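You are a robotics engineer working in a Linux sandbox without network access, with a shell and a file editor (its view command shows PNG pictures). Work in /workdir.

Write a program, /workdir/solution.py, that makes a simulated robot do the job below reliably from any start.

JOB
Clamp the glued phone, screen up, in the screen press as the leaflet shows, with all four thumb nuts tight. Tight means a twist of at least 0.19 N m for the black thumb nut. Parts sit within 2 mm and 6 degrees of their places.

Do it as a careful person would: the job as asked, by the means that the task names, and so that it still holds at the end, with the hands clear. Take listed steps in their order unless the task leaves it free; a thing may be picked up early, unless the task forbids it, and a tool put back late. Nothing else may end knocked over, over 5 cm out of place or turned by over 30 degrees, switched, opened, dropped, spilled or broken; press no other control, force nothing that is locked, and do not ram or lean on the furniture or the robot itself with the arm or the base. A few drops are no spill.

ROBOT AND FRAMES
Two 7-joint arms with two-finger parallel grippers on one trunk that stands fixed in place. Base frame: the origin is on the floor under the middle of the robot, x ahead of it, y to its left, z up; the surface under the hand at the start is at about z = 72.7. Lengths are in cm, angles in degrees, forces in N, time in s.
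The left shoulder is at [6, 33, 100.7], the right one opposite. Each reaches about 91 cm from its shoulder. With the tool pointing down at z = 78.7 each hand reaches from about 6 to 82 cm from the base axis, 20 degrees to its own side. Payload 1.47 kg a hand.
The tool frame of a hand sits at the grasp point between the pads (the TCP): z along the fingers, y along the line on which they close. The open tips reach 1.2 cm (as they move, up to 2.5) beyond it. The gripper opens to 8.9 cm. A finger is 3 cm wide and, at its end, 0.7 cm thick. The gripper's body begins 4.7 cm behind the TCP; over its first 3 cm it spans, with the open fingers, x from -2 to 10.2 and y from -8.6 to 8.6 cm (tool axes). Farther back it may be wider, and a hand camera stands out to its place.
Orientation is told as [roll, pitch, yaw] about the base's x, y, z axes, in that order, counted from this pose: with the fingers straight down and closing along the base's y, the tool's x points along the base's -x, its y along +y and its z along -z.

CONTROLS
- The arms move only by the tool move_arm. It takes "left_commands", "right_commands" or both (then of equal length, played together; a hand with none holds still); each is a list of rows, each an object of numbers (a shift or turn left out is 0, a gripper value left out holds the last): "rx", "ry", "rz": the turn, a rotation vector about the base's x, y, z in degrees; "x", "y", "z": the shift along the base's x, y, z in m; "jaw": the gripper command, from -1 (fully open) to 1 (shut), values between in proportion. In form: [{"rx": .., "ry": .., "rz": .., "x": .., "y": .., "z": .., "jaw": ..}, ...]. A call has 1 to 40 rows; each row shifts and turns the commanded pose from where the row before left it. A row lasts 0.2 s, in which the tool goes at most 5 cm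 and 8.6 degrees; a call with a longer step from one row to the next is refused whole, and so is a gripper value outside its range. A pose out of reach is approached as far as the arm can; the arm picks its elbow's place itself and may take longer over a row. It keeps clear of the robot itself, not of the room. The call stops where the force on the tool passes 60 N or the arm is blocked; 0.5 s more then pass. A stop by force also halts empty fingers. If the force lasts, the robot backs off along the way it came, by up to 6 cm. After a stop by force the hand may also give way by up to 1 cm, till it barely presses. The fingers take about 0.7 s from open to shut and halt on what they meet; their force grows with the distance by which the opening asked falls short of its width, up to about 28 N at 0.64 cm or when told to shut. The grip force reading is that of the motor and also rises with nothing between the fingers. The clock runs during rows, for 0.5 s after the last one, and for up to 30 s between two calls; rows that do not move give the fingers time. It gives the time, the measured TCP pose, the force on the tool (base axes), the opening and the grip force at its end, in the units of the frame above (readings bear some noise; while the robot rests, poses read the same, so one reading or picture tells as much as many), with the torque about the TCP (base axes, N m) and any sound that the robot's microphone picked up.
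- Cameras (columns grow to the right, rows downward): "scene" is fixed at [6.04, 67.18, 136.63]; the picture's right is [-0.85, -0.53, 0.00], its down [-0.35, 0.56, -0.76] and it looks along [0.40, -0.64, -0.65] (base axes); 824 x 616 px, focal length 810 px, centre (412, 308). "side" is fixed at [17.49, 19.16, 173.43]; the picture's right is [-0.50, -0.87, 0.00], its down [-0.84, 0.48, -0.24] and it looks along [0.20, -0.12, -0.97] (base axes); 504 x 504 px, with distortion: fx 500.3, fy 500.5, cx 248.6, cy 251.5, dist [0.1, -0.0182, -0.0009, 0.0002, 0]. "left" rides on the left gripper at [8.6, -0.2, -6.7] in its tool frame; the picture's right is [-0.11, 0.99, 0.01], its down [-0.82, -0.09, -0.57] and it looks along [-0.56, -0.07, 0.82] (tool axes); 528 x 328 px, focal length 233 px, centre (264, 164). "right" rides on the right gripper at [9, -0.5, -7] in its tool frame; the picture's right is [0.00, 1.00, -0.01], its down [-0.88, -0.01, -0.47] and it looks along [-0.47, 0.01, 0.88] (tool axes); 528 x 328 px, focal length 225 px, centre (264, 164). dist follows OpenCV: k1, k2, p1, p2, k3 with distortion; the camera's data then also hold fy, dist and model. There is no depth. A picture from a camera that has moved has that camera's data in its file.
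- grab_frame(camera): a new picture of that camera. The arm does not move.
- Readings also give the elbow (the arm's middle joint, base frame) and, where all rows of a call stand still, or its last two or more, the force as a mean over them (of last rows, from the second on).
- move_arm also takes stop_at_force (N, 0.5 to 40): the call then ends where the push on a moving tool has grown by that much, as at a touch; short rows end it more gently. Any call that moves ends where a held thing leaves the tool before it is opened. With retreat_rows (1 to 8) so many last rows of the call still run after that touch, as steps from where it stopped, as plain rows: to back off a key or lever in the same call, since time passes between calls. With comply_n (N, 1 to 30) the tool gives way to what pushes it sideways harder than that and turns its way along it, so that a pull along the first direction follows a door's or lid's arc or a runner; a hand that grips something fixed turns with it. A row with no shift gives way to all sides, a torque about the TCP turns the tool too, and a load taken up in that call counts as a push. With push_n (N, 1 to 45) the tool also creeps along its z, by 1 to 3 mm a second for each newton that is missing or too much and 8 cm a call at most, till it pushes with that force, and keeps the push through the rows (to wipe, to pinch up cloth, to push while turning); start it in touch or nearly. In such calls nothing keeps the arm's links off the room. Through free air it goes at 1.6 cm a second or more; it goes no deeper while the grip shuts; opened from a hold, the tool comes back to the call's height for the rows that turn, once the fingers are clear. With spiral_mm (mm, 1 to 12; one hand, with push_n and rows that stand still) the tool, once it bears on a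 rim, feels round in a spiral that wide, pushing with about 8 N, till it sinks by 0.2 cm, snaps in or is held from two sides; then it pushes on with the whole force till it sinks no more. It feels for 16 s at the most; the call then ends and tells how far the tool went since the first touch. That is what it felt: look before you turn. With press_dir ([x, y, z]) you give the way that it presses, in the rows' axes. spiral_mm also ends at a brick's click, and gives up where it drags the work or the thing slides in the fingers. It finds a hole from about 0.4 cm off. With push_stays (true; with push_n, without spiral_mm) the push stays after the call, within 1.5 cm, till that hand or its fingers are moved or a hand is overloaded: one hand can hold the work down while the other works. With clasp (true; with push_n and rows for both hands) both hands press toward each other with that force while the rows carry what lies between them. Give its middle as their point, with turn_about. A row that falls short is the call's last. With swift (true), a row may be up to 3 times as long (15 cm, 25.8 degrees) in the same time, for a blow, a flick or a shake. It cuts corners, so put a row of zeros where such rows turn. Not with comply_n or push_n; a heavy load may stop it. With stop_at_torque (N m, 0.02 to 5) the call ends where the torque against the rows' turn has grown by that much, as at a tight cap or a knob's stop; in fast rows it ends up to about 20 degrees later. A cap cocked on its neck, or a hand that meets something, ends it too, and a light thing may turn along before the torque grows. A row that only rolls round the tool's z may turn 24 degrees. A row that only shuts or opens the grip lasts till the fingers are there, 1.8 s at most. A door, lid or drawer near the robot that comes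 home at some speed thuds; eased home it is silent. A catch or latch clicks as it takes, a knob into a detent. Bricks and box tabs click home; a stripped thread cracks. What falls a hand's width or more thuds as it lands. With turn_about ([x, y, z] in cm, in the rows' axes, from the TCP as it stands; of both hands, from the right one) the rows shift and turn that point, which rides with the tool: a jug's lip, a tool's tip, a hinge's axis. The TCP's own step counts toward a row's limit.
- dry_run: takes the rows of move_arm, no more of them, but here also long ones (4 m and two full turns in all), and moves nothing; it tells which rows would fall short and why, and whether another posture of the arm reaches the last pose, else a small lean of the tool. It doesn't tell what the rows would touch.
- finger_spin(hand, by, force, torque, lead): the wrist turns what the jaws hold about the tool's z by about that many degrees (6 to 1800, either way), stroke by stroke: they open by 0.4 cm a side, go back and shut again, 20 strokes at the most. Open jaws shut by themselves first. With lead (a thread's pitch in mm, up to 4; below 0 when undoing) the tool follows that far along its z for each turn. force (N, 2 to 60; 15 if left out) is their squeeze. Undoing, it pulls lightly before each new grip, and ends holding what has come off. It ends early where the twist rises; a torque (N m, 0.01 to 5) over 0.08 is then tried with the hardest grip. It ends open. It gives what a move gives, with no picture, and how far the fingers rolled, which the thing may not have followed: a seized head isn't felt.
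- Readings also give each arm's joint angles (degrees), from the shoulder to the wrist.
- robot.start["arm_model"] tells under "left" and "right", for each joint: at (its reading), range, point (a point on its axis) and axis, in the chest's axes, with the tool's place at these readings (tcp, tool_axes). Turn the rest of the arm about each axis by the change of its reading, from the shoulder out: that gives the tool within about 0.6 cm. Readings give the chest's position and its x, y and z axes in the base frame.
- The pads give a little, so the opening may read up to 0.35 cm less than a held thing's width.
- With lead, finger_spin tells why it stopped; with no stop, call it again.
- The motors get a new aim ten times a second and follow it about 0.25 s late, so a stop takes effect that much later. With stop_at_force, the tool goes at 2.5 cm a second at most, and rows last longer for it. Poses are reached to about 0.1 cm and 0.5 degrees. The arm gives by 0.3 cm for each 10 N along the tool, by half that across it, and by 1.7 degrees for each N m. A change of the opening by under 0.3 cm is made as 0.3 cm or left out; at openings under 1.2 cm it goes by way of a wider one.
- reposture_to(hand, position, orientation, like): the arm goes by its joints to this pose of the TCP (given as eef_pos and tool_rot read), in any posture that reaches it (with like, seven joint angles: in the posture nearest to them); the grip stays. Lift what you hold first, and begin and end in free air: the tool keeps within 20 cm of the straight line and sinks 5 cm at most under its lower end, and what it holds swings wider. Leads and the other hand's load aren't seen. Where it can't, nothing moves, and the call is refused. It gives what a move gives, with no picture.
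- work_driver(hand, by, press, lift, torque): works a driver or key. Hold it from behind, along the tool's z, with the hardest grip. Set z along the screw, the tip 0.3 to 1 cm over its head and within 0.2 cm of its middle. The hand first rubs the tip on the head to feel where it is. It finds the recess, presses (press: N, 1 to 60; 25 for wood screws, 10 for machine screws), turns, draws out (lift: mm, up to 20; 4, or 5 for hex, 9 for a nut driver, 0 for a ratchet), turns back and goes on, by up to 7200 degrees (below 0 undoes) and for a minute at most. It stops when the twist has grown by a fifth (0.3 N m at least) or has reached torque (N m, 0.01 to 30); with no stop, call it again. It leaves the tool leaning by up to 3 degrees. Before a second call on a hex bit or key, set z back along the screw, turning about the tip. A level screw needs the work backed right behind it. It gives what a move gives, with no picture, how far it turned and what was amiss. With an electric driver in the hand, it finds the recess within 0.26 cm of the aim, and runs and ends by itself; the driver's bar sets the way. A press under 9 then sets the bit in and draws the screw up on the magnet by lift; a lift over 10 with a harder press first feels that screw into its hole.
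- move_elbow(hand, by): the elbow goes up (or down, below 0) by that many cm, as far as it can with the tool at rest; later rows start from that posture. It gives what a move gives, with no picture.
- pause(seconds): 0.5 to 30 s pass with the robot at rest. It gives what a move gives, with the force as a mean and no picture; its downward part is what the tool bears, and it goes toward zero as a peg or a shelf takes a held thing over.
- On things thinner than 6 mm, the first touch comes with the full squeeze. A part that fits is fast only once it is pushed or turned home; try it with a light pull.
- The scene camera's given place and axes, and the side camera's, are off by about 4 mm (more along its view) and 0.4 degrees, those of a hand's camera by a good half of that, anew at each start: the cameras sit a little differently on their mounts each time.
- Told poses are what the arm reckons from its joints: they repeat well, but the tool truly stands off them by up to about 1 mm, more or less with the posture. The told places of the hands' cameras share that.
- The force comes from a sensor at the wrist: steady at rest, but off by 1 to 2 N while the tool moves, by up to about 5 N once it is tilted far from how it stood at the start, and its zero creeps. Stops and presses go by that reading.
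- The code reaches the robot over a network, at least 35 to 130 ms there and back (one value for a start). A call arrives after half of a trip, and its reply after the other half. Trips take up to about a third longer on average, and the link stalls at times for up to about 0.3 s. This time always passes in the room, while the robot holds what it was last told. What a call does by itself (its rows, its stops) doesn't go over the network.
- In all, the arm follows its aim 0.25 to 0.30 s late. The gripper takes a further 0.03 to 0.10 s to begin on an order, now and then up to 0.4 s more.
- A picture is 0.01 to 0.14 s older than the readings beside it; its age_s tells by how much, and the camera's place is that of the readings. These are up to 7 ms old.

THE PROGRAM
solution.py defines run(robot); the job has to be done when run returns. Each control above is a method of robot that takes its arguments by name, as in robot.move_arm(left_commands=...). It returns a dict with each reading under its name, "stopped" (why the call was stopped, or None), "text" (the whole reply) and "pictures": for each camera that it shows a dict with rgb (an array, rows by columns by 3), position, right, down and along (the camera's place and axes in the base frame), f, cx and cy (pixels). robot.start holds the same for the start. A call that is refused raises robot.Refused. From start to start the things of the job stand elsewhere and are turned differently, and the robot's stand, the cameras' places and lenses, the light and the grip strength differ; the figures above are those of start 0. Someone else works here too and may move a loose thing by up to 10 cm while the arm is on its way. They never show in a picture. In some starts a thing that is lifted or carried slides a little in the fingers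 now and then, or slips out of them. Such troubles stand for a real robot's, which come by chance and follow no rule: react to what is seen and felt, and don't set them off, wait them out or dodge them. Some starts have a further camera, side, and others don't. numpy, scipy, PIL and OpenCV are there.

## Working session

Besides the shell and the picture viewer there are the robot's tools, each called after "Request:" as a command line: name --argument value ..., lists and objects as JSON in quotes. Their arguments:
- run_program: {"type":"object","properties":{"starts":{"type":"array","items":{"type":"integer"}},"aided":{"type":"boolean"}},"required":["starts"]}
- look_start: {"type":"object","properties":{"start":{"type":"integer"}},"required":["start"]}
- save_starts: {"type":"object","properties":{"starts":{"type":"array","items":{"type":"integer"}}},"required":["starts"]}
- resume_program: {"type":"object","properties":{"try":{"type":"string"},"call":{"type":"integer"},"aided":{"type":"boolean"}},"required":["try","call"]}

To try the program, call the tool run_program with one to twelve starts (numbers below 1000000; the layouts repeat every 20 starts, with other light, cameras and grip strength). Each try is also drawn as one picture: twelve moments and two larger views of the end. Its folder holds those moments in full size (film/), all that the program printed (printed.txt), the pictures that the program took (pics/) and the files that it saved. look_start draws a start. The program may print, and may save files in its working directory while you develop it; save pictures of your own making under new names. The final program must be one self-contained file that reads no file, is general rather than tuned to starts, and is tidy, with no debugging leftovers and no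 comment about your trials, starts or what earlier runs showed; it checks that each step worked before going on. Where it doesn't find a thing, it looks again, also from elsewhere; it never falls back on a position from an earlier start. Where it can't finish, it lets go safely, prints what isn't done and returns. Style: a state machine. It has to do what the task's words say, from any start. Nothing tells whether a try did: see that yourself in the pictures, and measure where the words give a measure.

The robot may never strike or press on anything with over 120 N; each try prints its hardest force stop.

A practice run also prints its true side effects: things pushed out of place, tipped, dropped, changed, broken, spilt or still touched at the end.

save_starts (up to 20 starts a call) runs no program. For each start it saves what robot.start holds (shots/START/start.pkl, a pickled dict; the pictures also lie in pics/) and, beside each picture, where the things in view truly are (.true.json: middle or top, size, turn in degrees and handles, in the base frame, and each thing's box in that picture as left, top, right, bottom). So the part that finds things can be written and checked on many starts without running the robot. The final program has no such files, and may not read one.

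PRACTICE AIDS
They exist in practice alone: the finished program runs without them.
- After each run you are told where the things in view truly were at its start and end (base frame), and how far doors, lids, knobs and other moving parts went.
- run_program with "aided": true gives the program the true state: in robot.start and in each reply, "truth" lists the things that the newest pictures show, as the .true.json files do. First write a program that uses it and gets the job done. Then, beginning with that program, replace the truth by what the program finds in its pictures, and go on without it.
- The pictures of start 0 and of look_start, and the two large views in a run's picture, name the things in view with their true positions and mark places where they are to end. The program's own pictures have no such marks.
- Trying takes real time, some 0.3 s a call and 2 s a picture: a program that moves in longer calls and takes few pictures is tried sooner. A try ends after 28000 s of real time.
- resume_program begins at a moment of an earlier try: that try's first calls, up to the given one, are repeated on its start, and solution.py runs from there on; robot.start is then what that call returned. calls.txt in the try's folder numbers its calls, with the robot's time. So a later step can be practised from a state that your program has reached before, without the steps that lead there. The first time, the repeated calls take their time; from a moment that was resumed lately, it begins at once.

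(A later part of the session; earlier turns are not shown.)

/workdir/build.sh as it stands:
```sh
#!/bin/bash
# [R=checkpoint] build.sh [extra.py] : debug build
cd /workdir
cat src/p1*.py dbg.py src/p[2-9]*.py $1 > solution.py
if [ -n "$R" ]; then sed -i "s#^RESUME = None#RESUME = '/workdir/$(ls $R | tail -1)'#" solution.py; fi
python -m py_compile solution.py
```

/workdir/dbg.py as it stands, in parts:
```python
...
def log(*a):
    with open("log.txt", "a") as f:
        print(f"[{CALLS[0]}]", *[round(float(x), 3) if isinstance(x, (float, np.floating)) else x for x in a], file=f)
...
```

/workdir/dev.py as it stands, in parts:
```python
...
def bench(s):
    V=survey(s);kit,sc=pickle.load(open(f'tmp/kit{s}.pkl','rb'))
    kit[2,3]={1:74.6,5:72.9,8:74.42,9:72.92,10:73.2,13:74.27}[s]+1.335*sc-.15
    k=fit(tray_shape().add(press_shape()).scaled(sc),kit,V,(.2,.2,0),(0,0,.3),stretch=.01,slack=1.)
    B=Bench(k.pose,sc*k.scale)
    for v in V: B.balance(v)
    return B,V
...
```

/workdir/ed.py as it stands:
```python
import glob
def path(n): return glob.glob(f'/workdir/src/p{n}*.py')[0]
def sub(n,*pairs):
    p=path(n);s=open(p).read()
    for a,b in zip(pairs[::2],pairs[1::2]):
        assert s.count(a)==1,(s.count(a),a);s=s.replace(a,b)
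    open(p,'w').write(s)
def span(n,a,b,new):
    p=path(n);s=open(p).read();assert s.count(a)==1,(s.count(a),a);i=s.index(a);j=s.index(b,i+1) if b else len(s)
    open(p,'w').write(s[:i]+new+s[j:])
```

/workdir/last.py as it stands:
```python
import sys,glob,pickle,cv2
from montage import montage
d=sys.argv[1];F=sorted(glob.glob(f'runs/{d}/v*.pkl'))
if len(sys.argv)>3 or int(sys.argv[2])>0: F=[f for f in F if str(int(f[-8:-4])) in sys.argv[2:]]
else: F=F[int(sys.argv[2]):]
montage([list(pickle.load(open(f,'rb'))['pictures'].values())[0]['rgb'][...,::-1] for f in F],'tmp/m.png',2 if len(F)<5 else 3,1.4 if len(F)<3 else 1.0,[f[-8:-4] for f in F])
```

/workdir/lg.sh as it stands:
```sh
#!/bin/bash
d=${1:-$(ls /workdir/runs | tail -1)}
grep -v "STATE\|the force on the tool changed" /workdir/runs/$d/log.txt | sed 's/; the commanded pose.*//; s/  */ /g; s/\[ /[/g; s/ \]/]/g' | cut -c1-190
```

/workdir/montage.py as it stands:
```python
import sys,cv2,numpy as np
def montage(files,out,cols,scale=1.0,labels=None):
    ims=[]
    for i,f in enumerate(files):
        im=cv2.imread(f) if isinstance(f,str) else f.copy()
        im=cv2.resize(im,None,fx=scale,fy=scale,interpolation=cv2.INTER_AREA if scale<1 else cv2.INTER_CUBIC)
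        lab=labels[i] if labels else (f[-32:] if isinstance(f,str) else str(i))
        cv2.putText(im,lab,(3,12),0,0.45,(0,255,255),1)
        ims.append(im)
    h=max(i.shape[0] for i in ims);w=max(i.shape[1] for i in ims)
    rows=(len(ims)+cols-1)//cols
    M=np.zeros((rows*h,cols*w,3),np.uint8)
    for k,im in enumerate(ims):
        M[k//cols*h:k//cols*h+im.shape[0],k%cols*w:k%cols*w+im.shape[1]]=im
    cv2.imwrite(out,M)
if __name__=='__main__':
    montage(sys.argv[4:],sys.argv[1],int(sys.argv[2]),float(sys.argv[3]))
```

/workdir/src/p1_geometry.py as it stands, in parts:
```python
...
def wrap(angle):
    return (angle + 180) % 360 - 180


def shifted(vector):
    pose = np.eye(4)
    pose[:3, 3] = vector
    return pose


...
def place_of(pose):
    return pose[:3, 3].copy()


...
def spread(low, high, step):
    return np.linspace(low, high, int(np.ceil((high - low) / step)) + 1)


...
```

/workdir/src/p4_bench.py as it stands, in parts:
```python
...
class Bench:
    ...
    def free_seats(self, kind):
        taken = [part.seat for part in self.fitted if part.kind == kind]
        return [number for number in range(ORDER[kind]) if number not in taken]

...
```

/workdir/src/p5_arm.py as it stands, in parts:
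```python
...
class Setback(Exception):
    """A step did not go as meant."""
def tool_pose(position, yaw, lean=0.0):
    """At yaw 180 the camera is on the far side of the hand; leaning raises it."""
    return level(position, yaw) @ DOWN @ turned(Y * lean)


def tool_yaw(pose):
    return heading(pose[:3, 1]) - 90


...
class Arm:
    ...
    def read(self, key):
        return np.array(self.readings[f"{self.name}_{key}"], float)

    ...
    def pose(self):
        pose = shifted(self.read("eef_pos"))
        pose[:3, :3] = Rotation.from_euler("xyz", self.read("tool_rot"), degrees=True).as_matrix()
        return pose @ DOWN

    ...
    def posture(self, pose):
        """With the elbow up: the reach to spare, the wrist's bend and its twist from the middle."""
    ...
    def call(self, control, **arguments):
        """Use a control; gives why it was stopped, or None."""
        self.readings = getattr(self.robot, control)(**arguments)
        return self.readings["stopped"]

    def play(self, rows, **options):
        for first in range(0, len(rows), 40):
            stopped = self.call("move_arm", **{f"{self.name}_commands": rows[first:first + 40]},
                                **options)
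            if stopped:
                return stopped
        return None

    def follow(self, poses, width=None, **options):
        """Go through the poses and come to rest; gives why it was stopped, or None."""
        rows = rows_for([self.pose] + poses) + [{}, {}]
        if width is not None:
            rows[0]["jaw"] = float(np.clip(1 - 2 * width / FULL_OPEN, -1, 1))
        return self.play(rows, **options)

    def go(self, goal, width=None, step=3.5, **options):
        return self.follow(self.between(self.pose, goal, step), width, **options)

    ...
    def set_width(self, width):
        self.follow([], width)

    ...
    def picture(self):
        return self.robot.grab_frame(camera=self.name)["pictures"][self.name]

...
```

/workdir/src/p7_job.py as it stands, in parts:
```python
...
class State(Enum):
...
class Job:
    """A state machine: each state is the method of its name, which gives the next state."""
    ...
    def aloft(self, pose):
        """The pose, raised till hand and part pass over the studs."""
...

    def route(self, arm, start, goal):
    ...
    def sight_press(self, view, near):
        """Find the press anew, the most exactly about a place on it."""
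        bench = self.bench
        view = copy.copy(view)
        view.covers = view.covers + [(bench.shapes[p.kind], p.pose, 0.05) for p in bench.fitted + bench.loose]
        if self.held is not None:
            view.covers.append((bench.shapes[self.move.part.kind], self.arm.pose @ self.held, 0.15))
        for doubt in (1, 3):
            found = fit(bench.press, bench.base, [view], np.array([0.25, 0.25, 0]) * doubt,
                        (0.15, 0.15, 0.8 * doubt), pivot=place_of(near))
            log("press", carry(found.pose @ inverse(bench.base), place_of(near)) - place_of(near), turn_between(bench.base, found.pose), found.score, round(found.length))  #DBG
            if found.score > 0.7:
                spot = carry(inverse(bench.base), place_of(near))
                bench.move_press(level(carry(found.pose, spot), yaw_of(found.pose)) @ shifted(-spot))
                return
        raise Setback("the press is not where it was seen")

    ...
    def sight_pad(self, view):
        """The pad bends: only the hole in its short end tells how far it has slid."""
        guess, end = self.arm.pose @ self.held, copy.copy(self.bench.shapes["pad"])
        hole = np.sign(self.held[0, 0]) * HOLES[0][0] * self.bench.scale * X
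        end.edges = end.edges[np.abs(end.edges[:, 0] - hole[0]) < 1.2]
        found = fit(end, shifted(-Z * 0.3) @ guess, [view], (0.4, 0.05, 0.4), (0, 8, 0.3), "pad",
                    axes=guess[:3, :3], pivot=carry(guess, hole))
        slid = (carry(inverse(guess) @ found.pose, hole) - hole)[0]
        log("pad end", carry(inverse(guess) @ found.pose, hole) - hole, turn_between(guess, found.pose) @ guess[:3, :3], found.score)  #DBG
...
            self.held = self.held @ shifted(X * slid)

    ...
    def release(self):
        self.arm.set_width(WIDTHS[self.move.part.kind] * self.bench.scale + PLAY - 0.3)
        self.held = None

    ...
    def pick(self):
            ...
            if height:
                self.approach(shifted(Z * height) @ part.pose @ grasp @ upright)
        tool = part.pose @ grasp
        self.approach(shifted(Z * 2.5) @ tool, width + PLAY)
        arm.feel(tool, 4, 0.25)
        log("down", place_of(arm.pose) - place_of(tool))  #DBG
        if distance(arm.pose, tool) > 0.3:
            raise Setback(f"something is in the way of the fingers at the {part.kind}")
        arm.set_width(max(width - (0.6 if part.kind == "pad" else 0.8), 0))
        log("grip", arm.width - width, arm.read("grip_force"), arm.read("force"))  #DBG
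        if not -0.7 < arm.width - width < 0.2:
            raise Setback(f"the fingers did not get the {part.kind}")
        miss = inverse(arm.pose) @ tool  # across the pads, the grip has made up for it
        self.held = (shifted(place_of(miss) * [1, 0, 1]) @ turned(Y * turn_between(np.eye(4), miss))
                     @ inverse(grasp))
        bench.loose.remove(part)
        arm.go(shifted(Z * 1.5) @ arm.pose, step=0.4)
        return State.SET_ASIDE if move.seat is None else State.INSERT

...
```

View /workdir/tmp/m.png

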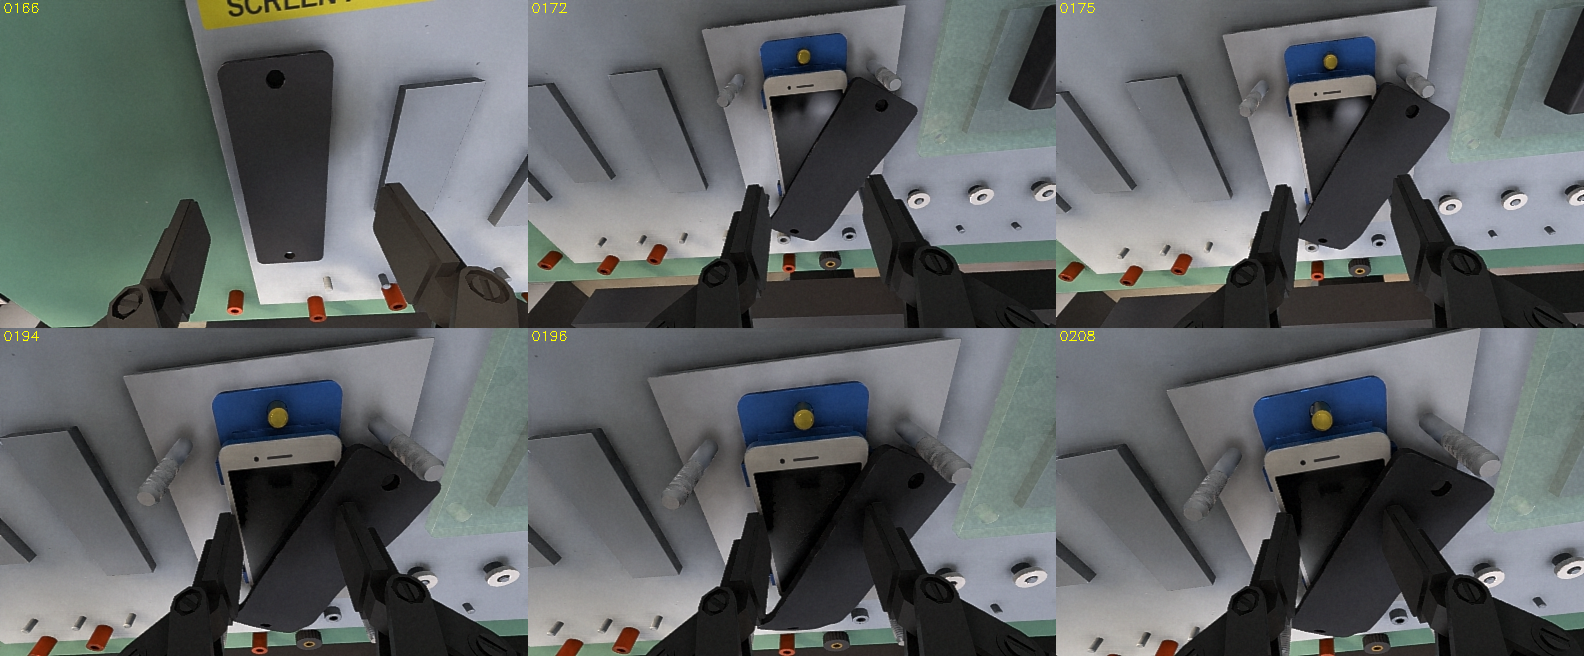

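```bash
cd /workdir; ls runs/027_start0/film | head -20; grep -n "" runs/027_start0/calls.txt | sed -n '168,176p' | cut -c1-200; python - <<'EOF'
from ed import *
sub(7,'''        return shifted(Z * max(0, self.bench.kit[2, 3] + 10.5 - pose[2, 3])) @ pose
''','''        height = 15.0 if self.held is not None and self.move.part.kind == "pad" else 10.5
        return shifted(Z * max(0, self.bench.kit[2, 3] + height - pose[2, 3])) @ pose
''','(0.45 if part.kind == "pad" else 0.8)','(0.6 if part.kind == "pad" else 0.8)','-0.6 < arm.width','-0.7 < arm.width',
'''        if found.score > 0.6 and abs(slid) > 0.2:
''','''        if found.score < 0.6:
            raise Setback("the pad is not seen in the fingers")
        if abs(slid) > 0.3:
''')
EOF
R='runs/021_start0/c0161*' ./build.sh
```

```text
00_301s.png
01_301s.png
02_318s.png
03_318s.png
04_336s.png
05_336s.png
06_354s.png
07_354s.png
08_386s.png
09_386s.png
10_390s.png
11_390s.png
168:168 316.9 s move_arm
169:169 318.2 s move_arm
170:170 320.0 s move_arm
171:171 323.5 s move_arm
172:172 323.6 s grab_frame
173:173 325.3 s move_arm
174:174 326.6 s move_arm
175:175 326.7 s grab_frame
176:176 328.0 s move_arm
```

View /workdir/runs/027_start0/film.png

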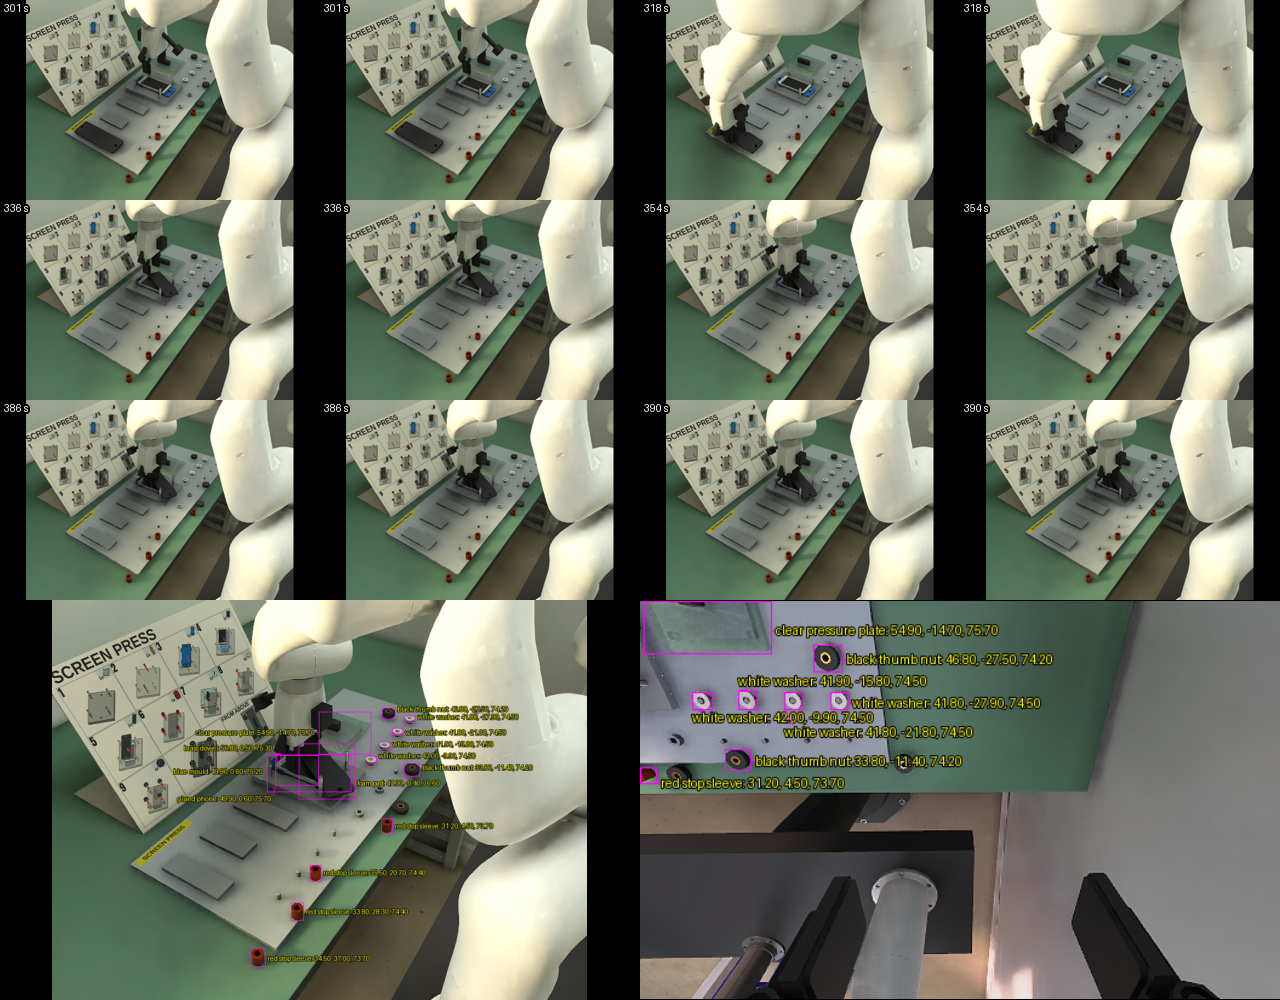

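Request:
resume_program --try "021_start0" --call 161

```text
start 0: the program ran to its end; ended at 775 s after 261 calls; force stops 0; side effects: sp washer3 is still touched; picture: runs/028_start0/film.png
truly, at the start (base frame, cm): brass dowel middle [40.8, 18.8, 74.8], turned 30.0 degrees; brass dowel middle [33.8, -16.8, 74.8], turned -158.0 degrees; blue mould middle [52.1, 14.2, 74.7], turned -86.0 degrees; glued phone middle [51.9, 22.0, 74.7], turned 90.0 degrees; foam pad middle [51.0, 30.6, 74.6], turned -90.0 degrees; clear pressure plate middle [54.8, -14.7, 75.7], turned 90.0 degrees; red stop sleeve middle [31.2, 4.5, 73.7], turned 5.0 degrees; white washer middle [42.0, -9.9, 74.5], turned 89.0 degrees; red stop sleeve middle [35.5, 20.7, 74.4], turned -158.0 degrees; white washer middle [41.9, -15.8, 74.5], turned 88.0 degrees; red stop sleeve middle [34.5, 37.0, 73.7], turned -9.0 degrees; white washer middle [41.8, -21.8, 74.5], turned -89.0 degrees; red stop sleeve middle [33.8, 28.3, 74.4], turned -11.0 degrees; white washer middle [41.8, -27.9, 74.5], turned -99.0 degrees; black thumb nut middle [33.8, -11.4, 74.2], turned -125.0 degrees; black thumb nut middle [46.8, -27.5, 74.2], turned 166.0 degrees
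truly, at the end (base frame, cm): brass dowel middle [42.8, 0.6, 75.3], turned -16.0 degrees; brass dowel middle [56.8, 0.4, 75.3], turned -134.0 degrees; blue mould middle [49.7, 0.5, 75.2], turned -91.0 degrees; glued phone middle [49.8, 0.5, 75.7], turned -90.0 degrees; foam pad middle [49.8, 0.4, 76.4], turned -91.0 degrees; clear pressure plate middle [49.9, 0.6, 78.2], turned 90.0 degrees; red stop sleeve middle [44.2, 5.2, 75.8], turned 34.0 degrees; white washer middle [42.0, -9.9, 74.5], turned 89.0 degrees; red stop sleeve middle [44.2, -4.1, 75.8], turned 97.0 degrees; white washer middle [41.9, -15.8, 74.5], turned 88.0 degrees; red stop sleeve middle [55.5, 5.1, 75.8], turned -113.0 degrees; white washer middle [44.3, 5.3, 77.7], turned -100.0 degrees; red stop sleeve middle [55.5, -4.1, 75.8], turned -37.0 degrees; white washer middle [44.2, -4.1, 80.4], turned -144.0 degrees; black thumb nut middle [33.8, -11.4, 74.2], turned -125.0 degrees; black thumb nut middle [46.8, -27.5, 74.2], turned 166.0 degrees
insert: the press is not where it was seen
```

```bash
cd /workdir; ./lg.sh | grep -v "held\|press \[\|seen\|down \["; python last.py $(ls runs | tail -1) -6
```

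```text
[162] MOVE pad left 1.275 relays 0 [51.09 30.48 74.51] yaw/lean [179.74 -0.15 179.73 0.] seat 0 [50.91 0.53 78.24]
[169] grip -0.627 0.2 [-0.5 0.1 0.]
[172] pad end [-0.11 0.02 0.32] [0. 11.02 -0.02] 0.912
[175] pad end [-0.1 0.01 0.34] [-0. 11.11 0.02] 0.872
[205] entry [0. -0.07 0.15] [-0.2 0.2 -0.06] depth 0.478 [-1.1 0.6 2.6] 376.7
[212] touch left [0.09 -0.09 0.07] -220.0 0.0
[216] touch left [-0.07 -0.15 0.1] -220.0 0.0
[219] check pad [-0.16 -0.05 0.] [0.91 -0.73 -0.69] 0.955 0.969
[221] MOVE sleeve right 3.045 relays 0 [31.21 4.44 73.49] yaw/lean [239.7 0. 269.73 0.] seat 3 [44.29 5.13 78.31]
[228] grip 0.037 22.3 [-0.3 -0.1 0.3]
[241] entry [0. 0.04 3.59] [-0.2 0.2 0.] depth 4.62 [-0.3 0. 0.2] 448.0
[242] sunk [0.05 0.08 0.05] [-0.1 0.1 -0.] depth 4.62 [-1. 0. 5.4] 454.3
[248] check sleeve [0.03 0.01 0.] [0.04 0.43 -0.] 0.852 0.644
[250] MOVE sleeve left 3.365 relays 0 [35.53 20.7 74.23] yaw/lean [194.7 0. 89.97 0.] seat 1 [44.3 -4.13 78.31]
[257] grip 0.037 19.1 [-0.2 0.6 0.4]
[272] entry [0.01 0.06 3.63] [0.1 -0.1 0.1] depth 4.62 [0. 0.3 0.2] 503.5
[273] sunk [0.05 -0.03 0.01] [0.1 -0.2 -0.] depth 4.62 [-0.3 0.3 3.9] 509.8
[279] check sleeve [0.05 -0.02 0.] [0.21 0.09 0.] 0.798 0.642
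[280] MOVE sleeve left 3.869 relays 0 [33.83 28.35 74.24] yaw/lean [164.7 0. 89.73 0.] seat 2 [55.4 -4.24 78.31]
[287] grip 0.037 22.3 [-0.3 0.1 0.1]
[296] entry [-0.01 0.03 3.43] [0.4 0.1 0.] depth 4.62 [-0.1 0.3 0.] 546.6
[297] sunk [0.01 -0.01 2.27] [0.3 -0.1 -0.] depth 4.62 [-0.4 0.4 4.7] 552.6
[298] ledge [0.06 0.08 -0.02] [-0.3 -0.1 -0.1] depth 4.62 [-0.4 0.6 0.9] 557.0
[304] check sleeve [0.02 0.02 0.] [-0.03 0.68 -0.] 0.771 0.626
[305] MOVE sleeve left 3.98 relays 0 [34.53 37.07 73.47] yaw/lean [194.7 0. 89.69 0.] seat 0 [55.42 4.99 78.31]
[312] grip -0.093 16.7 [-0.2 0.1 0.3]
[327] entry [-0.02 -0.01 3.41] [-0.1 -0.3 -0.] depth 4.62 [-0.4 0.3 0.2] 602.9
[328] sunk [0.07 -0.07 0.02] [-0.2 -0.4 0.] depth 4.62 [-1.2 0.6 5.3] 609.0
[334] check sleeve [-0.01 -0.03 0.] [0.42 0.6 -0.] 0.829 0.61
[336] MOVE plate right 0.11 relays 0 [54.97 -14.68 74.65] yaw/lean [180.71 0.15 179.57 0.] seat 0 [49.8 0.39 80.27]
[343] grip 0.136 25.3 [-0.8 -0.3 -0.2]
[370] entry [0.1 -0. 1.63] [-0.09 -0.14 -0.07] depth 2.758 [-0.4 0.1 -2.1] 670.2
[371] sunk [0.18 0.13 0.27] [-0.29 -0.43 0.13] depth 2.758 [-0.8 -5.3 5.] 674.4
[372] ledge [0.12 0.09 -0.22] [-0.59 -0.34 0.53] depth 2.758 [-2.8 -4.3 8.1] 691.7
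[378] check plate [0.05 0.07 0.] [-0.58 -0.97 0.26] 0.84 0.952
[379] MOVE washer right 1.153 relays 0 [41.98 -21.95 74.52] yaw/lean [254.7 0.26 239.95 0.] seat 3 [44.36 5.01 79.93]
[386] grip -0.031 27.8 [-0.3 -0.1 0.1]
[401] entry [-0.06 0.01 0.77] [0.12 -0.19 0.] depth 1.851 [-0.4 -0.1 -0.3] 739.3
[402] sunk [-0. 0.05 0.05] [0.02 -0.36 -0.] depth 1.851 [-0.5 -1. 5.4] 742.8
[408] check washer [0.03 0.02 0.] [-0.17 0.05 0.] 0.804 0.1
[409] MOVE washer right 1.415 relays 0 [41.98 -27.99 74.53] yaw/lean [269.7 0.05 224.99 0.] seat 1 [44.35 -4.13 79.93]
[416] grip -0.001 27.3 [-0.5 -0.1 -0.2]
```

View /workdir/tmp/m.png

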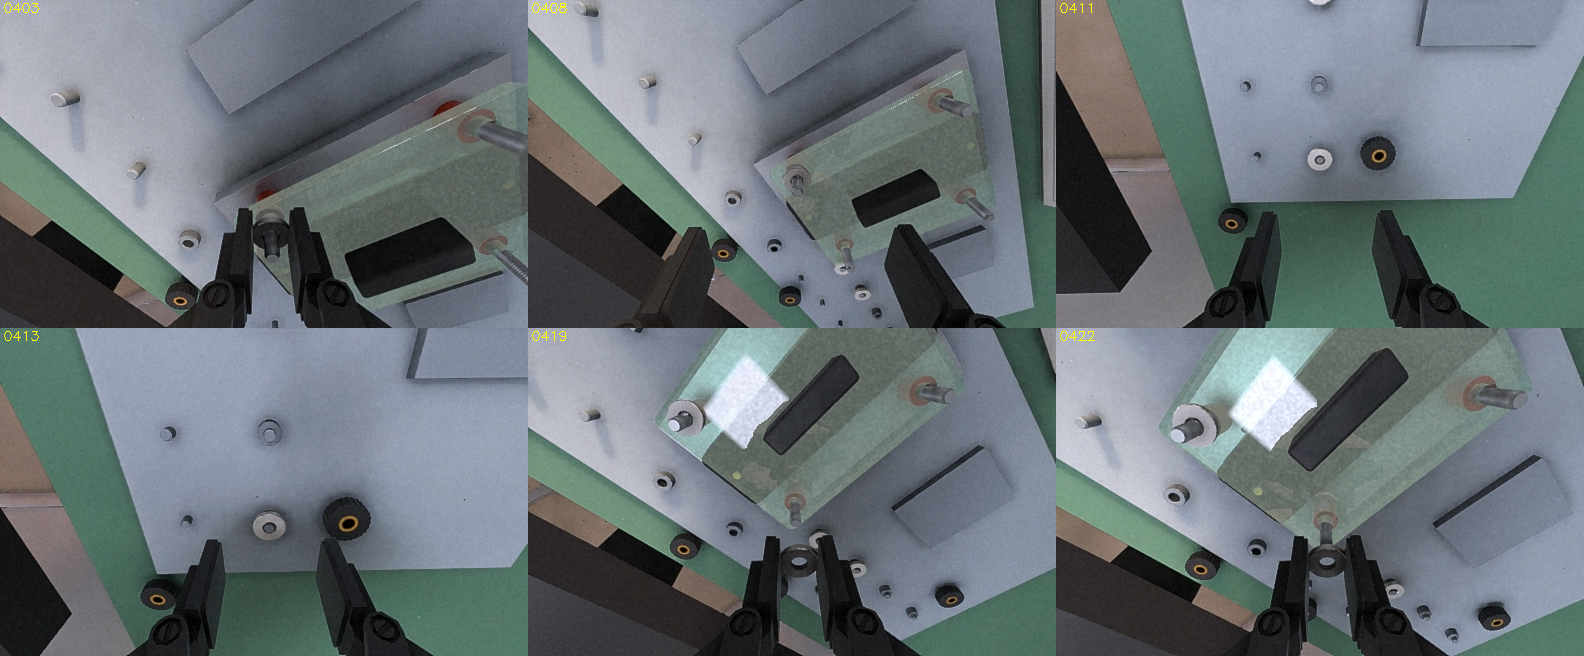

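```bash
cd /workdir && ./lg.sh | tail -32 | grep "held\|press \[\|seen\|down"; sed -n '1,18p;55,75p' dev.py; ls runs/028_start0 | grep "^[cv]0[34][789012]" | tr '\n' ' '
```

```text
[346] press [0.17 -0.04 0.] [-0.24 -0.08 0.35] 0.907 829
[349] held [-0.03 -0.01 -0.05] [0.31 0.44 -0.21] 0.931 [-0.04 -0.03 -0.24] [0.52 -1.92 -0.02] 0.738
[349] press [-0.03 0.02 0.] [-0.25 -0.06 0.03] 0.856 870
[378] press [0.02 -0. 0.] [-0.25 -0.03 0.01] 0.91 851
[381] seen [-0.17 0.07 -0.2] 0.0 [0.91 0.74] [0. 0. 0.] 0.83
[383] seen [0.01 0.04 0.] 0.0 [0.95 0.76] [0. -0. 0.] 0.983
[385] down [0.04 0.01 -0.04]
[389] held [-0.02 0.01 0.01] [-0.02 0.16 -0.] 0.922 [-0.16 0.02 0.15] [-0.04 -0.33 -0.02] 0.929
[389] press [-0. 0.14 0.] [-0.29 -0.22 0.05] 0.829 970
[392] held [-0.02 -0. 0.01] [0.02 0.05 0.] 0.942 [-0.19 0.01 0.18] [0.03 -1.36 -0.01] 0.951
[392] press [-0. 0. 0.] [-0.34 -0.13 -0.03] 0.877 884
[408] press [-0. -0.01 0.] [-0.26 -0.24 0.02] 0.816 1085
[411] seen [-0.22 0.09 -0.21] 0.0 [0.88 0.74] [-0. 0. 0.] 0.782
[413] seen [0.01 0.02 0.] 0.0 [0.92 0.74] [0. 0. 0.] 0.903
[415] down [0.02 -0.05 -0.09]
[419] held [0. 0. 0.01] [0.04 0.11 0.] 0.959 [0. 0. 0.] [0.06 0.52 0.] 0.956
[419] press [-0.08 0.03 0.] [0.16 -0.33 -0.02] 0.806 640
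[422] held [-0.02 -0.04 -0.] [0. 0.07 -0.] 0.952 [-0.13 -0.03 0.1] [-0.02 -0.52 0.01] 0.956
[422] press [-0.01 0.02 0.] [0.14 -0.54 0.02] 0.696 621
[422] press [-0.01 0.02 0.] [0.14 -0.54 0.02] 0.698 621
[422] SETBACK the press is not where it was seen
import glob,pickle,json,os,sys,time
exec(''.join(open(f).read() for f in sorted(glob.glob('/workdir/src/p*.py'))))
exec(open('/workdir/dbg.py').read())
from montage import montage
np.set_printoptions(precision=2,suppress=True,linewidth=200)
def overlay(view,items,size=None,pad=12,k=2):
    P=[]
    for shape,pose in items:
        e=shape.edges_from((inverse(pose)@view.pose)[:3,3],view.focal);p=carry(pose,e[:,:3]);P.append(view.project(p[view.sees(p)]))
    im=np.clip(view.image[...,::-1],0,255).astype(np.uint8);lo=np.zeros(2)
    if size and len(P[0]):
        lo=np.maximum(P[0].min(0)-pad,0).astype(int);hi=(P[0].max(0)+pad).astype(int);im=im[lo[1]:hi[1],lo[0]:hi[0]]
    if size: k=size/max(im.shape)
    im=cv2.resize(im,None,fx=k,fy=k,interpolation=cv2.INTER_CUBIC)
    for j,uv in enumerate(P):
        for q in (uv-lo+.5)*k: cv2.circle(im,(int(q[0]),int(q[1])),1 if k>3 else 0,[(0,255,255),(255,0,255),(0,255,0)][j%3],-1)
    return im
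DOWN_=np.diag([-1.,1.,-1.,1.])
def ckpt(run,call):
    f=[f for f in sorted(glob.glob(f'runs/{run}/c[0-9]*.pkl')) if int(os.path.basename(f)[1:5])<=call][-1]
    return unpickle(f)[0]
def viewat(job,run,call):
    (h,p,rd),=load(f'runs/{run}/v{call:04d}.pkl');a=job.arms[h=='right'];a.readings=rd;job.arm=a
    return job.bench.balance(a.view_of(p,a.pose,a.width))
def zoom(v,items,centre,half=30,k=8):
    u=np.clip(v.project(np.array([centre]))[0].round().astype(int),half,v.size-half);im=cv2.resize(v.image[u[1]-half:u[1]+half,u[0]-half:u[0]+half,::-1].astype(np.uint8),None,fx=k,fy=k,interpolation=cv2.INTER_CUBIC)
    for j,(S,P) in enumerate(items):
        e=carry(P,S.edges_from((inverse(P)@v.pose)[:3,3],v.focal)[:,:3])
        for w in (v.project(e[v.sees(e)])-u+half+.5)*k: cv2.circle(im,(int(w[0]),int(w[1])),1,[(0,255,255),(255,0,255),(0,255,0)][j%3],-1)
    return im
c0301_CHECK.pkl c0304_CHOOSE.pkl c0305_PICK.pkl c0313_INSERT.pkl c0375_CHECK.pkl c0378_CHOOSE.pkl c0379_PICK.pkl c0387_INSERT.pkl c0405_CHECK.pkl c0408_CHOOSE.pkl c0409_PICK.pkl c0417_INSERT.pkl c0422_RECOVER.pkl v0304.pkl v0307.pkl v0309.pkl v0315.pkl v0318.pkl v0329.pkl v0373.pkl v0378.pkl v0381.pkl v0383.pkl v0389.pkl v0392.pkl v0403.pkl v0408.pkl v0411.pkl v0413.pkl v0419.pkl v0422.pkl 
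```

```bash
cd /workdir && python - <<'EOF'
from ed import *
sub(7,'for doubt in (1, 3):','for doubt, enough in ((1, 0.7), (3, 0.5)):','            if found.score > 0.7:\n                spot','            if found.score > enough:\n                spot')
EOF
cat > x8.py <<'EOF'
def tighten(self):
    arm, bench = self.arm, self.bench
    seat = bench.seat("nut", self.move.seat)
    def note(n): log(n, place_of(arm.pose @ self.held) - place_of(seat), round(tool_yaw(arm.pose) % 360), "tw", round(arm.posture(arm.pose)[2]), arm.read("joint angles")[6], arm.read("force"), arm.readings[arm.name + "_ft_torque"], arm.width, arm.readings["t"], arm.readings.get("sound"))
    note("start")
    for k in range(4):
        s = arm.play([dict(rz=-7.5)] * 6, push_n=3, press_dir=[0, 0, -1], stop_at_torque=0.15)
        note("turn")
        if s or abs(arm.posture(arm.pose)[2]) > 120: break
    log(arm.readings["text"][-600:])
    arm.picture()
    return State.END
Job.tighten = tighten
EOF
R='runs/028_start0/c0417*' ./build.sh x8.py
```

```text
(no output)
```

Request:
resume_program --try "028_start0" --call 417

```text
start 0: the program ran to its end; ended at 927 s after 100 calls; force stops 0; side effects: sp nut1 is still touched; picture: runs/029_start0/film.png
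truly, at the start (base frame, cm): brass dowel middle [40.8, 18.8, 74.8], turned 30.0 degrees; brass dowel middle [33.8, -16.8, 74.8], turned -158.0 degrees; blue mould middle [52.1, 14.2, 74.7], turned -86.0 degrees; glued phone middle [51.9, 22.0, 74.7], turned 90.0 degrees; foam pad middle [51.0, 30.6, 74.6], turned -90.0 degrees; clear pressure plate middle [54.8, -14.7, 75.7], turned 90.0 degrees; red stop sleeve middle [31.2, 4.5, 73.7], turned 5.0 degrees; white washer middle [42.0, -9.9, 74.5], turned 89.0 degrees; red stop sleeve middle [35.5, 20.7, 74.4], turned -158.0 degrees; white washer middle [41.9, -15.8, 74.5], turned 88.0 degrees; red stop sleeve middle [34.5, 37.0, 73.7], turned -9.0 degrees; white washer middle [41.8, -21.8, 74.5], turned -89.0 degrees; red stop sleeve middle [33.8, 28.3, 74.4], turned -11.0 degrees; white washer middle [41.8, -27.9, 74.5], turned -99.0 degrees; black thumb nut middle [33.8, -11.4, 74.2], turned -125.0 degrees; black thumb nut middle [46.8, -27.5, 74.2], turned 166.0 degrees
truly, at the end (base frame, cm): brass dowel middle [42.8, 0.6, 75.3], turned -16.0 degrees; brass dowel middle [56.8, 0.4, 75.3], turned -134.0 degrees; blue mould middle [49.7, 0.5, 75.2], turned -91.0 degrees; glued phone middle [49.8, 0.5, 75.7], turned -90.0 degrees; foam pad middle [49.8, 0.5, 76.4], turned -91.0 degrees; clear pressure plate middle [49.9, 0.6, 78.2], turned 90.0 degrees; red stop sleeve middle [44.2, 5.2, 75.8], turned 34.0 degrees; white washer middle [55.5, -4.1, 77.7], turned 51.0 degrees; red stop sleeve middle [44.2, -4.1, 75.8], turned 97.0 degrees; white washer middle [55.5, 5.1, 77.7], turned 43.0 degrees; red stop sleeve middle [55.5, 5.1, 75.8], turned -113.0 degrees; white washer middle [44.3, 5.2, 77.7], turned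 -100.0 degrees; red stop sleeve middle [55.5, -4.2, 75.8], turned -37.0 degrees; white washer middle [44.2, -4.1, 77.7], turned -144.0 degrees; black thumb nut middle [33.8, -11.4, 74.2], turned -125.0 degrees; black thumb nut middle [55.4, -4.2, 79.4], turned 60.0 degrees
```

```bash
cd /workdir; ./lg.sh | grep -v "seen\|down \[" | tail -48; python last.py $(ls runs | tail -1) -6
```

```text
[443] grip -0.031 28.0 [-0.5 -0.3 -0.3]
[446] held [-0. 0.02 0.02] [0. 0.06 -0.] 0.924 [-0.16 0.02 0.18] [-0.05 -1.08 -0.02] 0.922
[446] press [-0.04 -0.13 0.] [0.07 0.14 0.03] 0.884 799
[449] held [0.02 -0.02 0.04] [0.01 0.1 0.] 0.938 [-0.09 -0.02 0.14] [0.02 -0.42 0.01] 0.938
[449] press [0.03 0.06 0.] [0.08 0.31 0.06] 0.889 765
[452] entry [0.03 -0.04 1.98] [0.16 0.32 0.] depth 1.961 [-1.5 -0.5 2.4] 823.4
[459] stop: stopped in row 3 (right hand): it sank and bears again, or is held from two sides
[459] spiral [-0.03 -0.03 0.22] [0.27 -0.07 0.] depth 1.961 [-0.7 -0.1 0.8] 833.0
[460] sunk [-0.04 -0.03 0.21] [0.24 -0.21 0.] depth 1.961 [-1.2 -0.1 4.7] 835.9
[466] press [0.01 -0.03 0.] [0.03 0.24 -0.01] 0.885 878
[466] check washer [0.01 0.02 0.] [0.01 0.24 -0.] 0.858 0.117
[467] MOVE washer right 2.133 relays 0 [42.06 -15.91 74.39] yaw/lean [269.7 0.5 225.07 0.] seat 0 [55.47 5.1 79.93]
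[474] grip 0.039 27.7 [-0.5 -0.4 -0.1]
[477] held [-0.02 -0.02 0.01] [-0.04 -0.01 0.] 0.9 [-0.19 -0.01 0.19] [-0.05 -2.21 0.01] 0.924
[477] press [-0.07 -0.06 0.] [0.02 0.02 -0.03] 0.752 673
[480] held [0. -0. 0.02] [-0.02 0.05 0.] 0.876 [-0.19 0.01 0.21] [-0.04 -1.69 -0.01] 0.906
[480] press [0.15 0.01 0.] [-0.14 -0.13 -0.1] 0.836 550
[489] entry [-0.01 0. 0.84] [0.21 0.07 -0.] depth 1.961 [-0.2 -0.2 0.] 879.6
[490] sunk [-0. 0.02 -0.01] [-0.21 -0.07 0.] depth 1.961 [-1. -0.5 4.5] 883.0
[496] press [-0.14 -0.01 0.] [-0.09 0.04 0.27] 0.709 662
[496] check washer [0.04 -0.09 0.] [0.01 0.01 -0.] 0.724 0.281
[497] MOVE nut right 0.002 relays 0 [46.97 -27.52 74.33] yaw/lean [179.7 -0.16 210.21 0.] seat 2 [55.45 -4.23 80.61]
[504] grip 0.012 27.1 [-0.4 -0.3 -0.1]
[507] held [0. -0.03 -0.02] [-0.12 0.1 0.] 0.989 [0.06 -0.03 -0.07] [-0.17 0.58 -0.01] 0.988
[507] press [0.06 0. 0.] [-0.28 0.04 -0.18] 0.95 730
[510] held [0. -0.01 -0.02] [-0.08 0.09 0.] 0.993 [0.05 -0.01 -0.06] [-0.14 0.48 -0.] 0.989
[510] press [0.01 0. 0.] [-0.3 0.07 -0.01] 0.936 679
[513] entry [-0.02 -0. 0.84] [-0.02 -0.36 0.] depth 1.603 [-2.2 -1.8 3.1] 921.1
[513] start [-0.02 -0. 0.84] 210 tw 0 18.7 [-2.2 -1.8 3.1] [0.02, -0.04, -0.02] 2.8 921.1 None
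[514] turn [-0.01 -0.07 0.84] 165 tw -45 59.1 [-0.3 -2.5 2.9] [0.03, -0.03, 0.01] 2.8 922.9 None
[515] turn [-0.05 -0.11 0.84] 120 tw -90 99.6 [-0.5 -2.5 2.4] [0.03, -0.04, 0.01] 2.8 924.8 None
[516] turn [-0.11 -0.1 0.83] 75 tw -135 140.5 [-1.4 -3. 1.9] [0.01, -0.06, 0.0] 2.8 926.6 None
[516] .03, 0.0]
left_width: 8.85
left_grip_force: 0.0
left_joint angles: [-21.8, -27.2, 2.1, 127.4, 1.2, 80.0, -20.2]
left_elbow: [-2.0, 29.57, 129.21]
right_eef_pos: [55.42, -4.32, 81.4]
right_tool_rot: [0.1, 0.1, 74.9]
right_force: [-1.4, -3.0, 1.9]
right_ft_torque: [0.01, -0.06, 0.0]
right_width: 2.8
right_grip_force: 26.4
right_joint angles: [19.7, 30.4, 11.9, 102.6, -8.1, 48.0, 140.5]
right_elbow: [23.8, -25.51, 123.4]
right joints allow a turn about the tool's z of: [70.0, -350.0]
chest position: [0.0, -0.01, 100.68]
chest axes: [[1.0, 0.0, 0.0001], [0.0, 1.0, 0.0001], [-0.0001, -0.0001, 1.0]]
```

View /workdir/tmp/m.png

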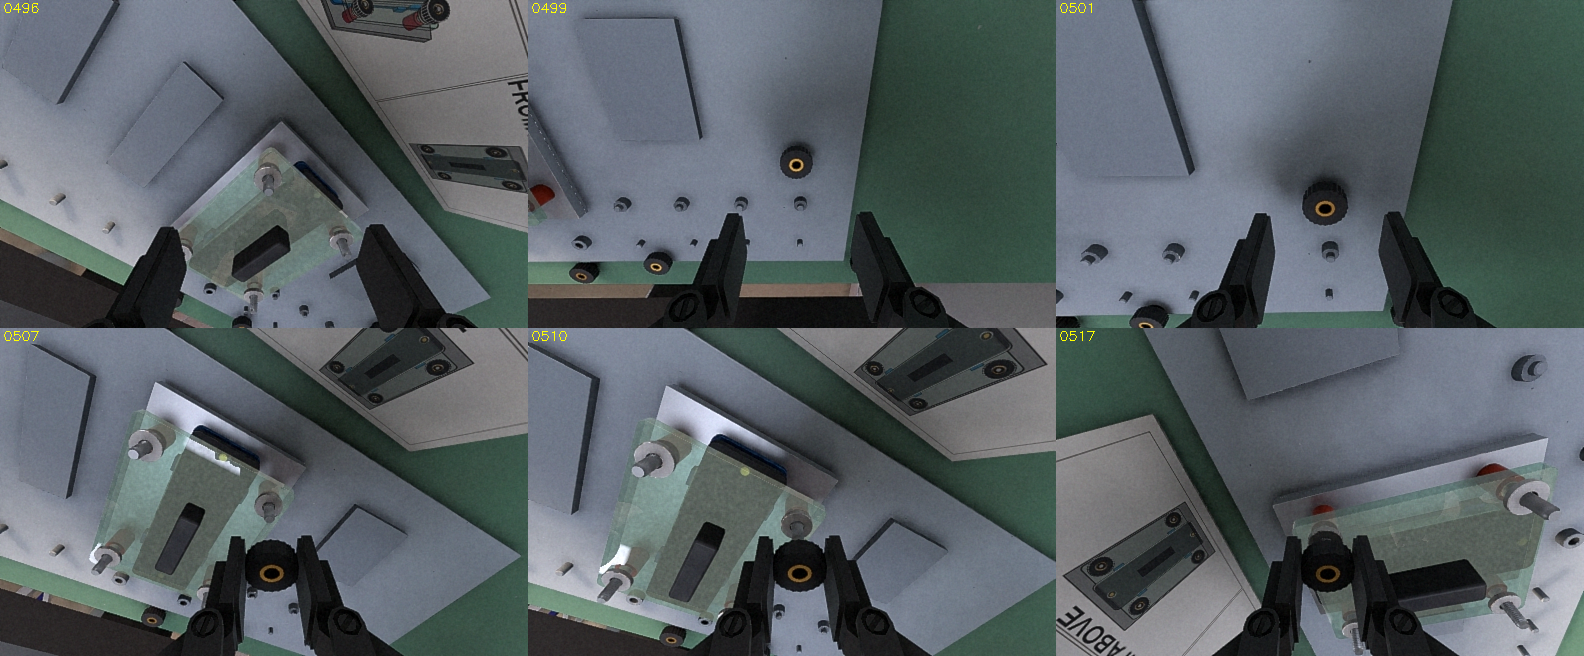

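```bash
cd /workdir && cat > x8.py <<'EOF'
def tighten(self):
    arm, bench = self.arm, self.bench
    seat = bench.seat("nut", self.move.seat)
    N = 4 - len(bench.free_seats("nut"))
    def note(n): log(n, place_of(arm.pose @ self.held) - place_of(seat), round(tool_yaw(arm.pose) % 360, 1), arm.read("force"), arm.readings[arm.name + "_ft_torque"], arm.width, arm.readings["t"], [l for l in arm.readings["text"].split("\n") if "sound" in l or "hear" in l])
    note(f"start {N}")
    axis, z0 = place_of(seat), arm.pose[2, 3]
    zend = z0 - ((arm.pose @ self.held)[2, 3] - seat[2, 3])
    mid = tool_yaw(arm.pose) - arm.posture(arm.pose)[2]
    def pose(a, total): return tool_pose([axis[0], axis[1], max(zend, z0 - 0.125 * total / 360)], mid + a)
    if N == 2:
        for _ in range(3):
            arm.call("finger_spin", hand=arm.name, by=1800, torque=0.26, lead=1.25)
            log(arm.readings["text"][:330].split("left_eef")[0], arm.readings.get("fingers rolled"), arm.readings.get("strokes")); note("spin")
            if arm.readings["stopped"]: break
    else:
        total = 0
        for k in range(14):
            arm.set_width(3.7)
            a0 = wrap(tool_yaw(arm.pose) - mid)
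            arm.follow([pose(a, total) for a in spread(a0, 150, 22)[1:]], swift=True)
            arm.go(pose(150, total))
            arm.set_width(2.0)
            step = 7.5 if N == 0 else 22
            P = [shifted(-Z * 0.08) @ pose(150 - a, total + a) for a in spread(0, 300, step)[1:]]
            try:
                s = arm.follow(P, stop_at_torque=0.1, **(dict(swift=True) if N == 1 else {})) if N < 2 else arm.play([dict(zip(("rx", "ry", "rz"), (arm.pose[:3, 2] * 20).tolist()))] * 15, stop_at_torque=0.1, push_n=3)
            except self.robot.Refused as e:
                log("refused", str(e)[:200]); s = arm.follow([shifted(-Z * 0.08) @ pose(150 - a, total + a) for a in spread(0, 300, 8)[1:]], stop_at_torque=0.1)
            total += 150 - wrap(tool_yaw(arm.pose) - mid)
            note(f"stroke {total:.0f}")
            if s: break
        for tq in {0: (0.15, 0.2, 0.26, 0.26), 1: (0.26, 0.26), 3: (0.26, 0.4, 0.6, 0.9)}[N]:
            arm.set_width(3.7); arm.go(pose(60, total)); arm.set_width(2.0); note("re")
            arm.play([dict(rz=-2)] * 40, stop_at_torque=tq)
            note(f"tq {tq}")
    self.release()
    arm.go(shifted(Z * 4) @ arm.pose, step=0.6)
    return State.CHECK
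Job.tighten = tighten
EOF
R='runs/029_start0/c0513*' ./build.sh x8.py
```

```text
(no output)
```

Request:
resume_program --try "029_start0" --call 513

```text
start 0: the program ran to its end; ended at 1742 s after 302 calls; force stops 0; side effects: none; picture: runs/030_start0/film.png
truly, at the start (base frame, cm): brass dowel middle [40.8, 18.8, 74.8], turned 30.0 degrees; brass dowel middle [33.8, -16.8, 74.8], turned -158.0 degrees; blue mould middle [52.1, 14.2, 74.7], turned -86.0 degrees; glued phone middle [51.9, 22.0, 74.7], turned 90.0 degrees; foam pad middle [51.0, 30.6, 74.6], turned -90.0 degrees; clear pressure plate middle [54.8, -14.7, 75.7], turned 90.0 degrees; red stop sleeve middle [31.2, 4.5, 73.7], turned 5.0 degrees; white washer middle [42.0, -9.9, 74.5], turned 89.0 degrees; red stop sleeve middle [35.5, 20.7, 74.4], turned -158.0 degrees; white washer middle [41.9, -15.8, 74.5], turned 88.0 degrees; red stop sleeve middle [34.5, 37.0, 73.7], turned -9.0 degrees; white washer middle [41.8, -21.8, 74.5], turned -89.0 degrees; red stop sleeve middle [33.8, 28.3, 74.4], turned -11.0 degrees; white washer middle [41.8, -27.9, 74.5], turned -99.0 degrees; black thumb nut middle [33.8, -11.4, 74.2], turned -125.0 degrees; black thumb nut middle [46.8, -27.5, 74.2], turned 166.0 degrees
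truly, at the end (base frame, cm): brass dowel middle [56.9, 0.5, 75.3], turned -134.0 degrees; blue mould middle [49.8, 0.6, 75.2], turned -90.0 degrees; glued phone middle [49.9, 0.6, 75.7], turned -90.0 degrees; foam pad middle [49.9, 0.5, 76.4], turned -90.0 degrees; clear pressure plate middle [50.0, 0.6, 78.2], turned 90.0 degrees; red stop sleeve middle [44.3, 5.2, 75.8], turned 34.0 degrees; white washer middle [55.6, -4.0, 77.7], turned 51.0 degrees; red stop sleeve middle [44.4, -4.1, 75.8], turned 98.0 degrees; white washer middle [55.5, 5.2, 77.7], turned 44.0 degrees; red stop sleeve middle [55.6, 5.2, 75.8], turned -113.0 degrees; white washer middle [44.4, 5.3, 77.7], turned 35.0 degrees; red stop sleeve middle [55.6, -4.1, 75.8], turned -36.0 degrees; white washer middle [44.3, -4.1, 77.7], turned -143.0 degrees; black thumb nut middle [44.3, -4.1, 78.6], turned 165.0 degrees; black thumb nut middle [55.5, -4.1, 78.6], turned 125.0 degrees; black thumb nut middle [55.6, 5.2, 78.9], turned -21.0 degrees
```

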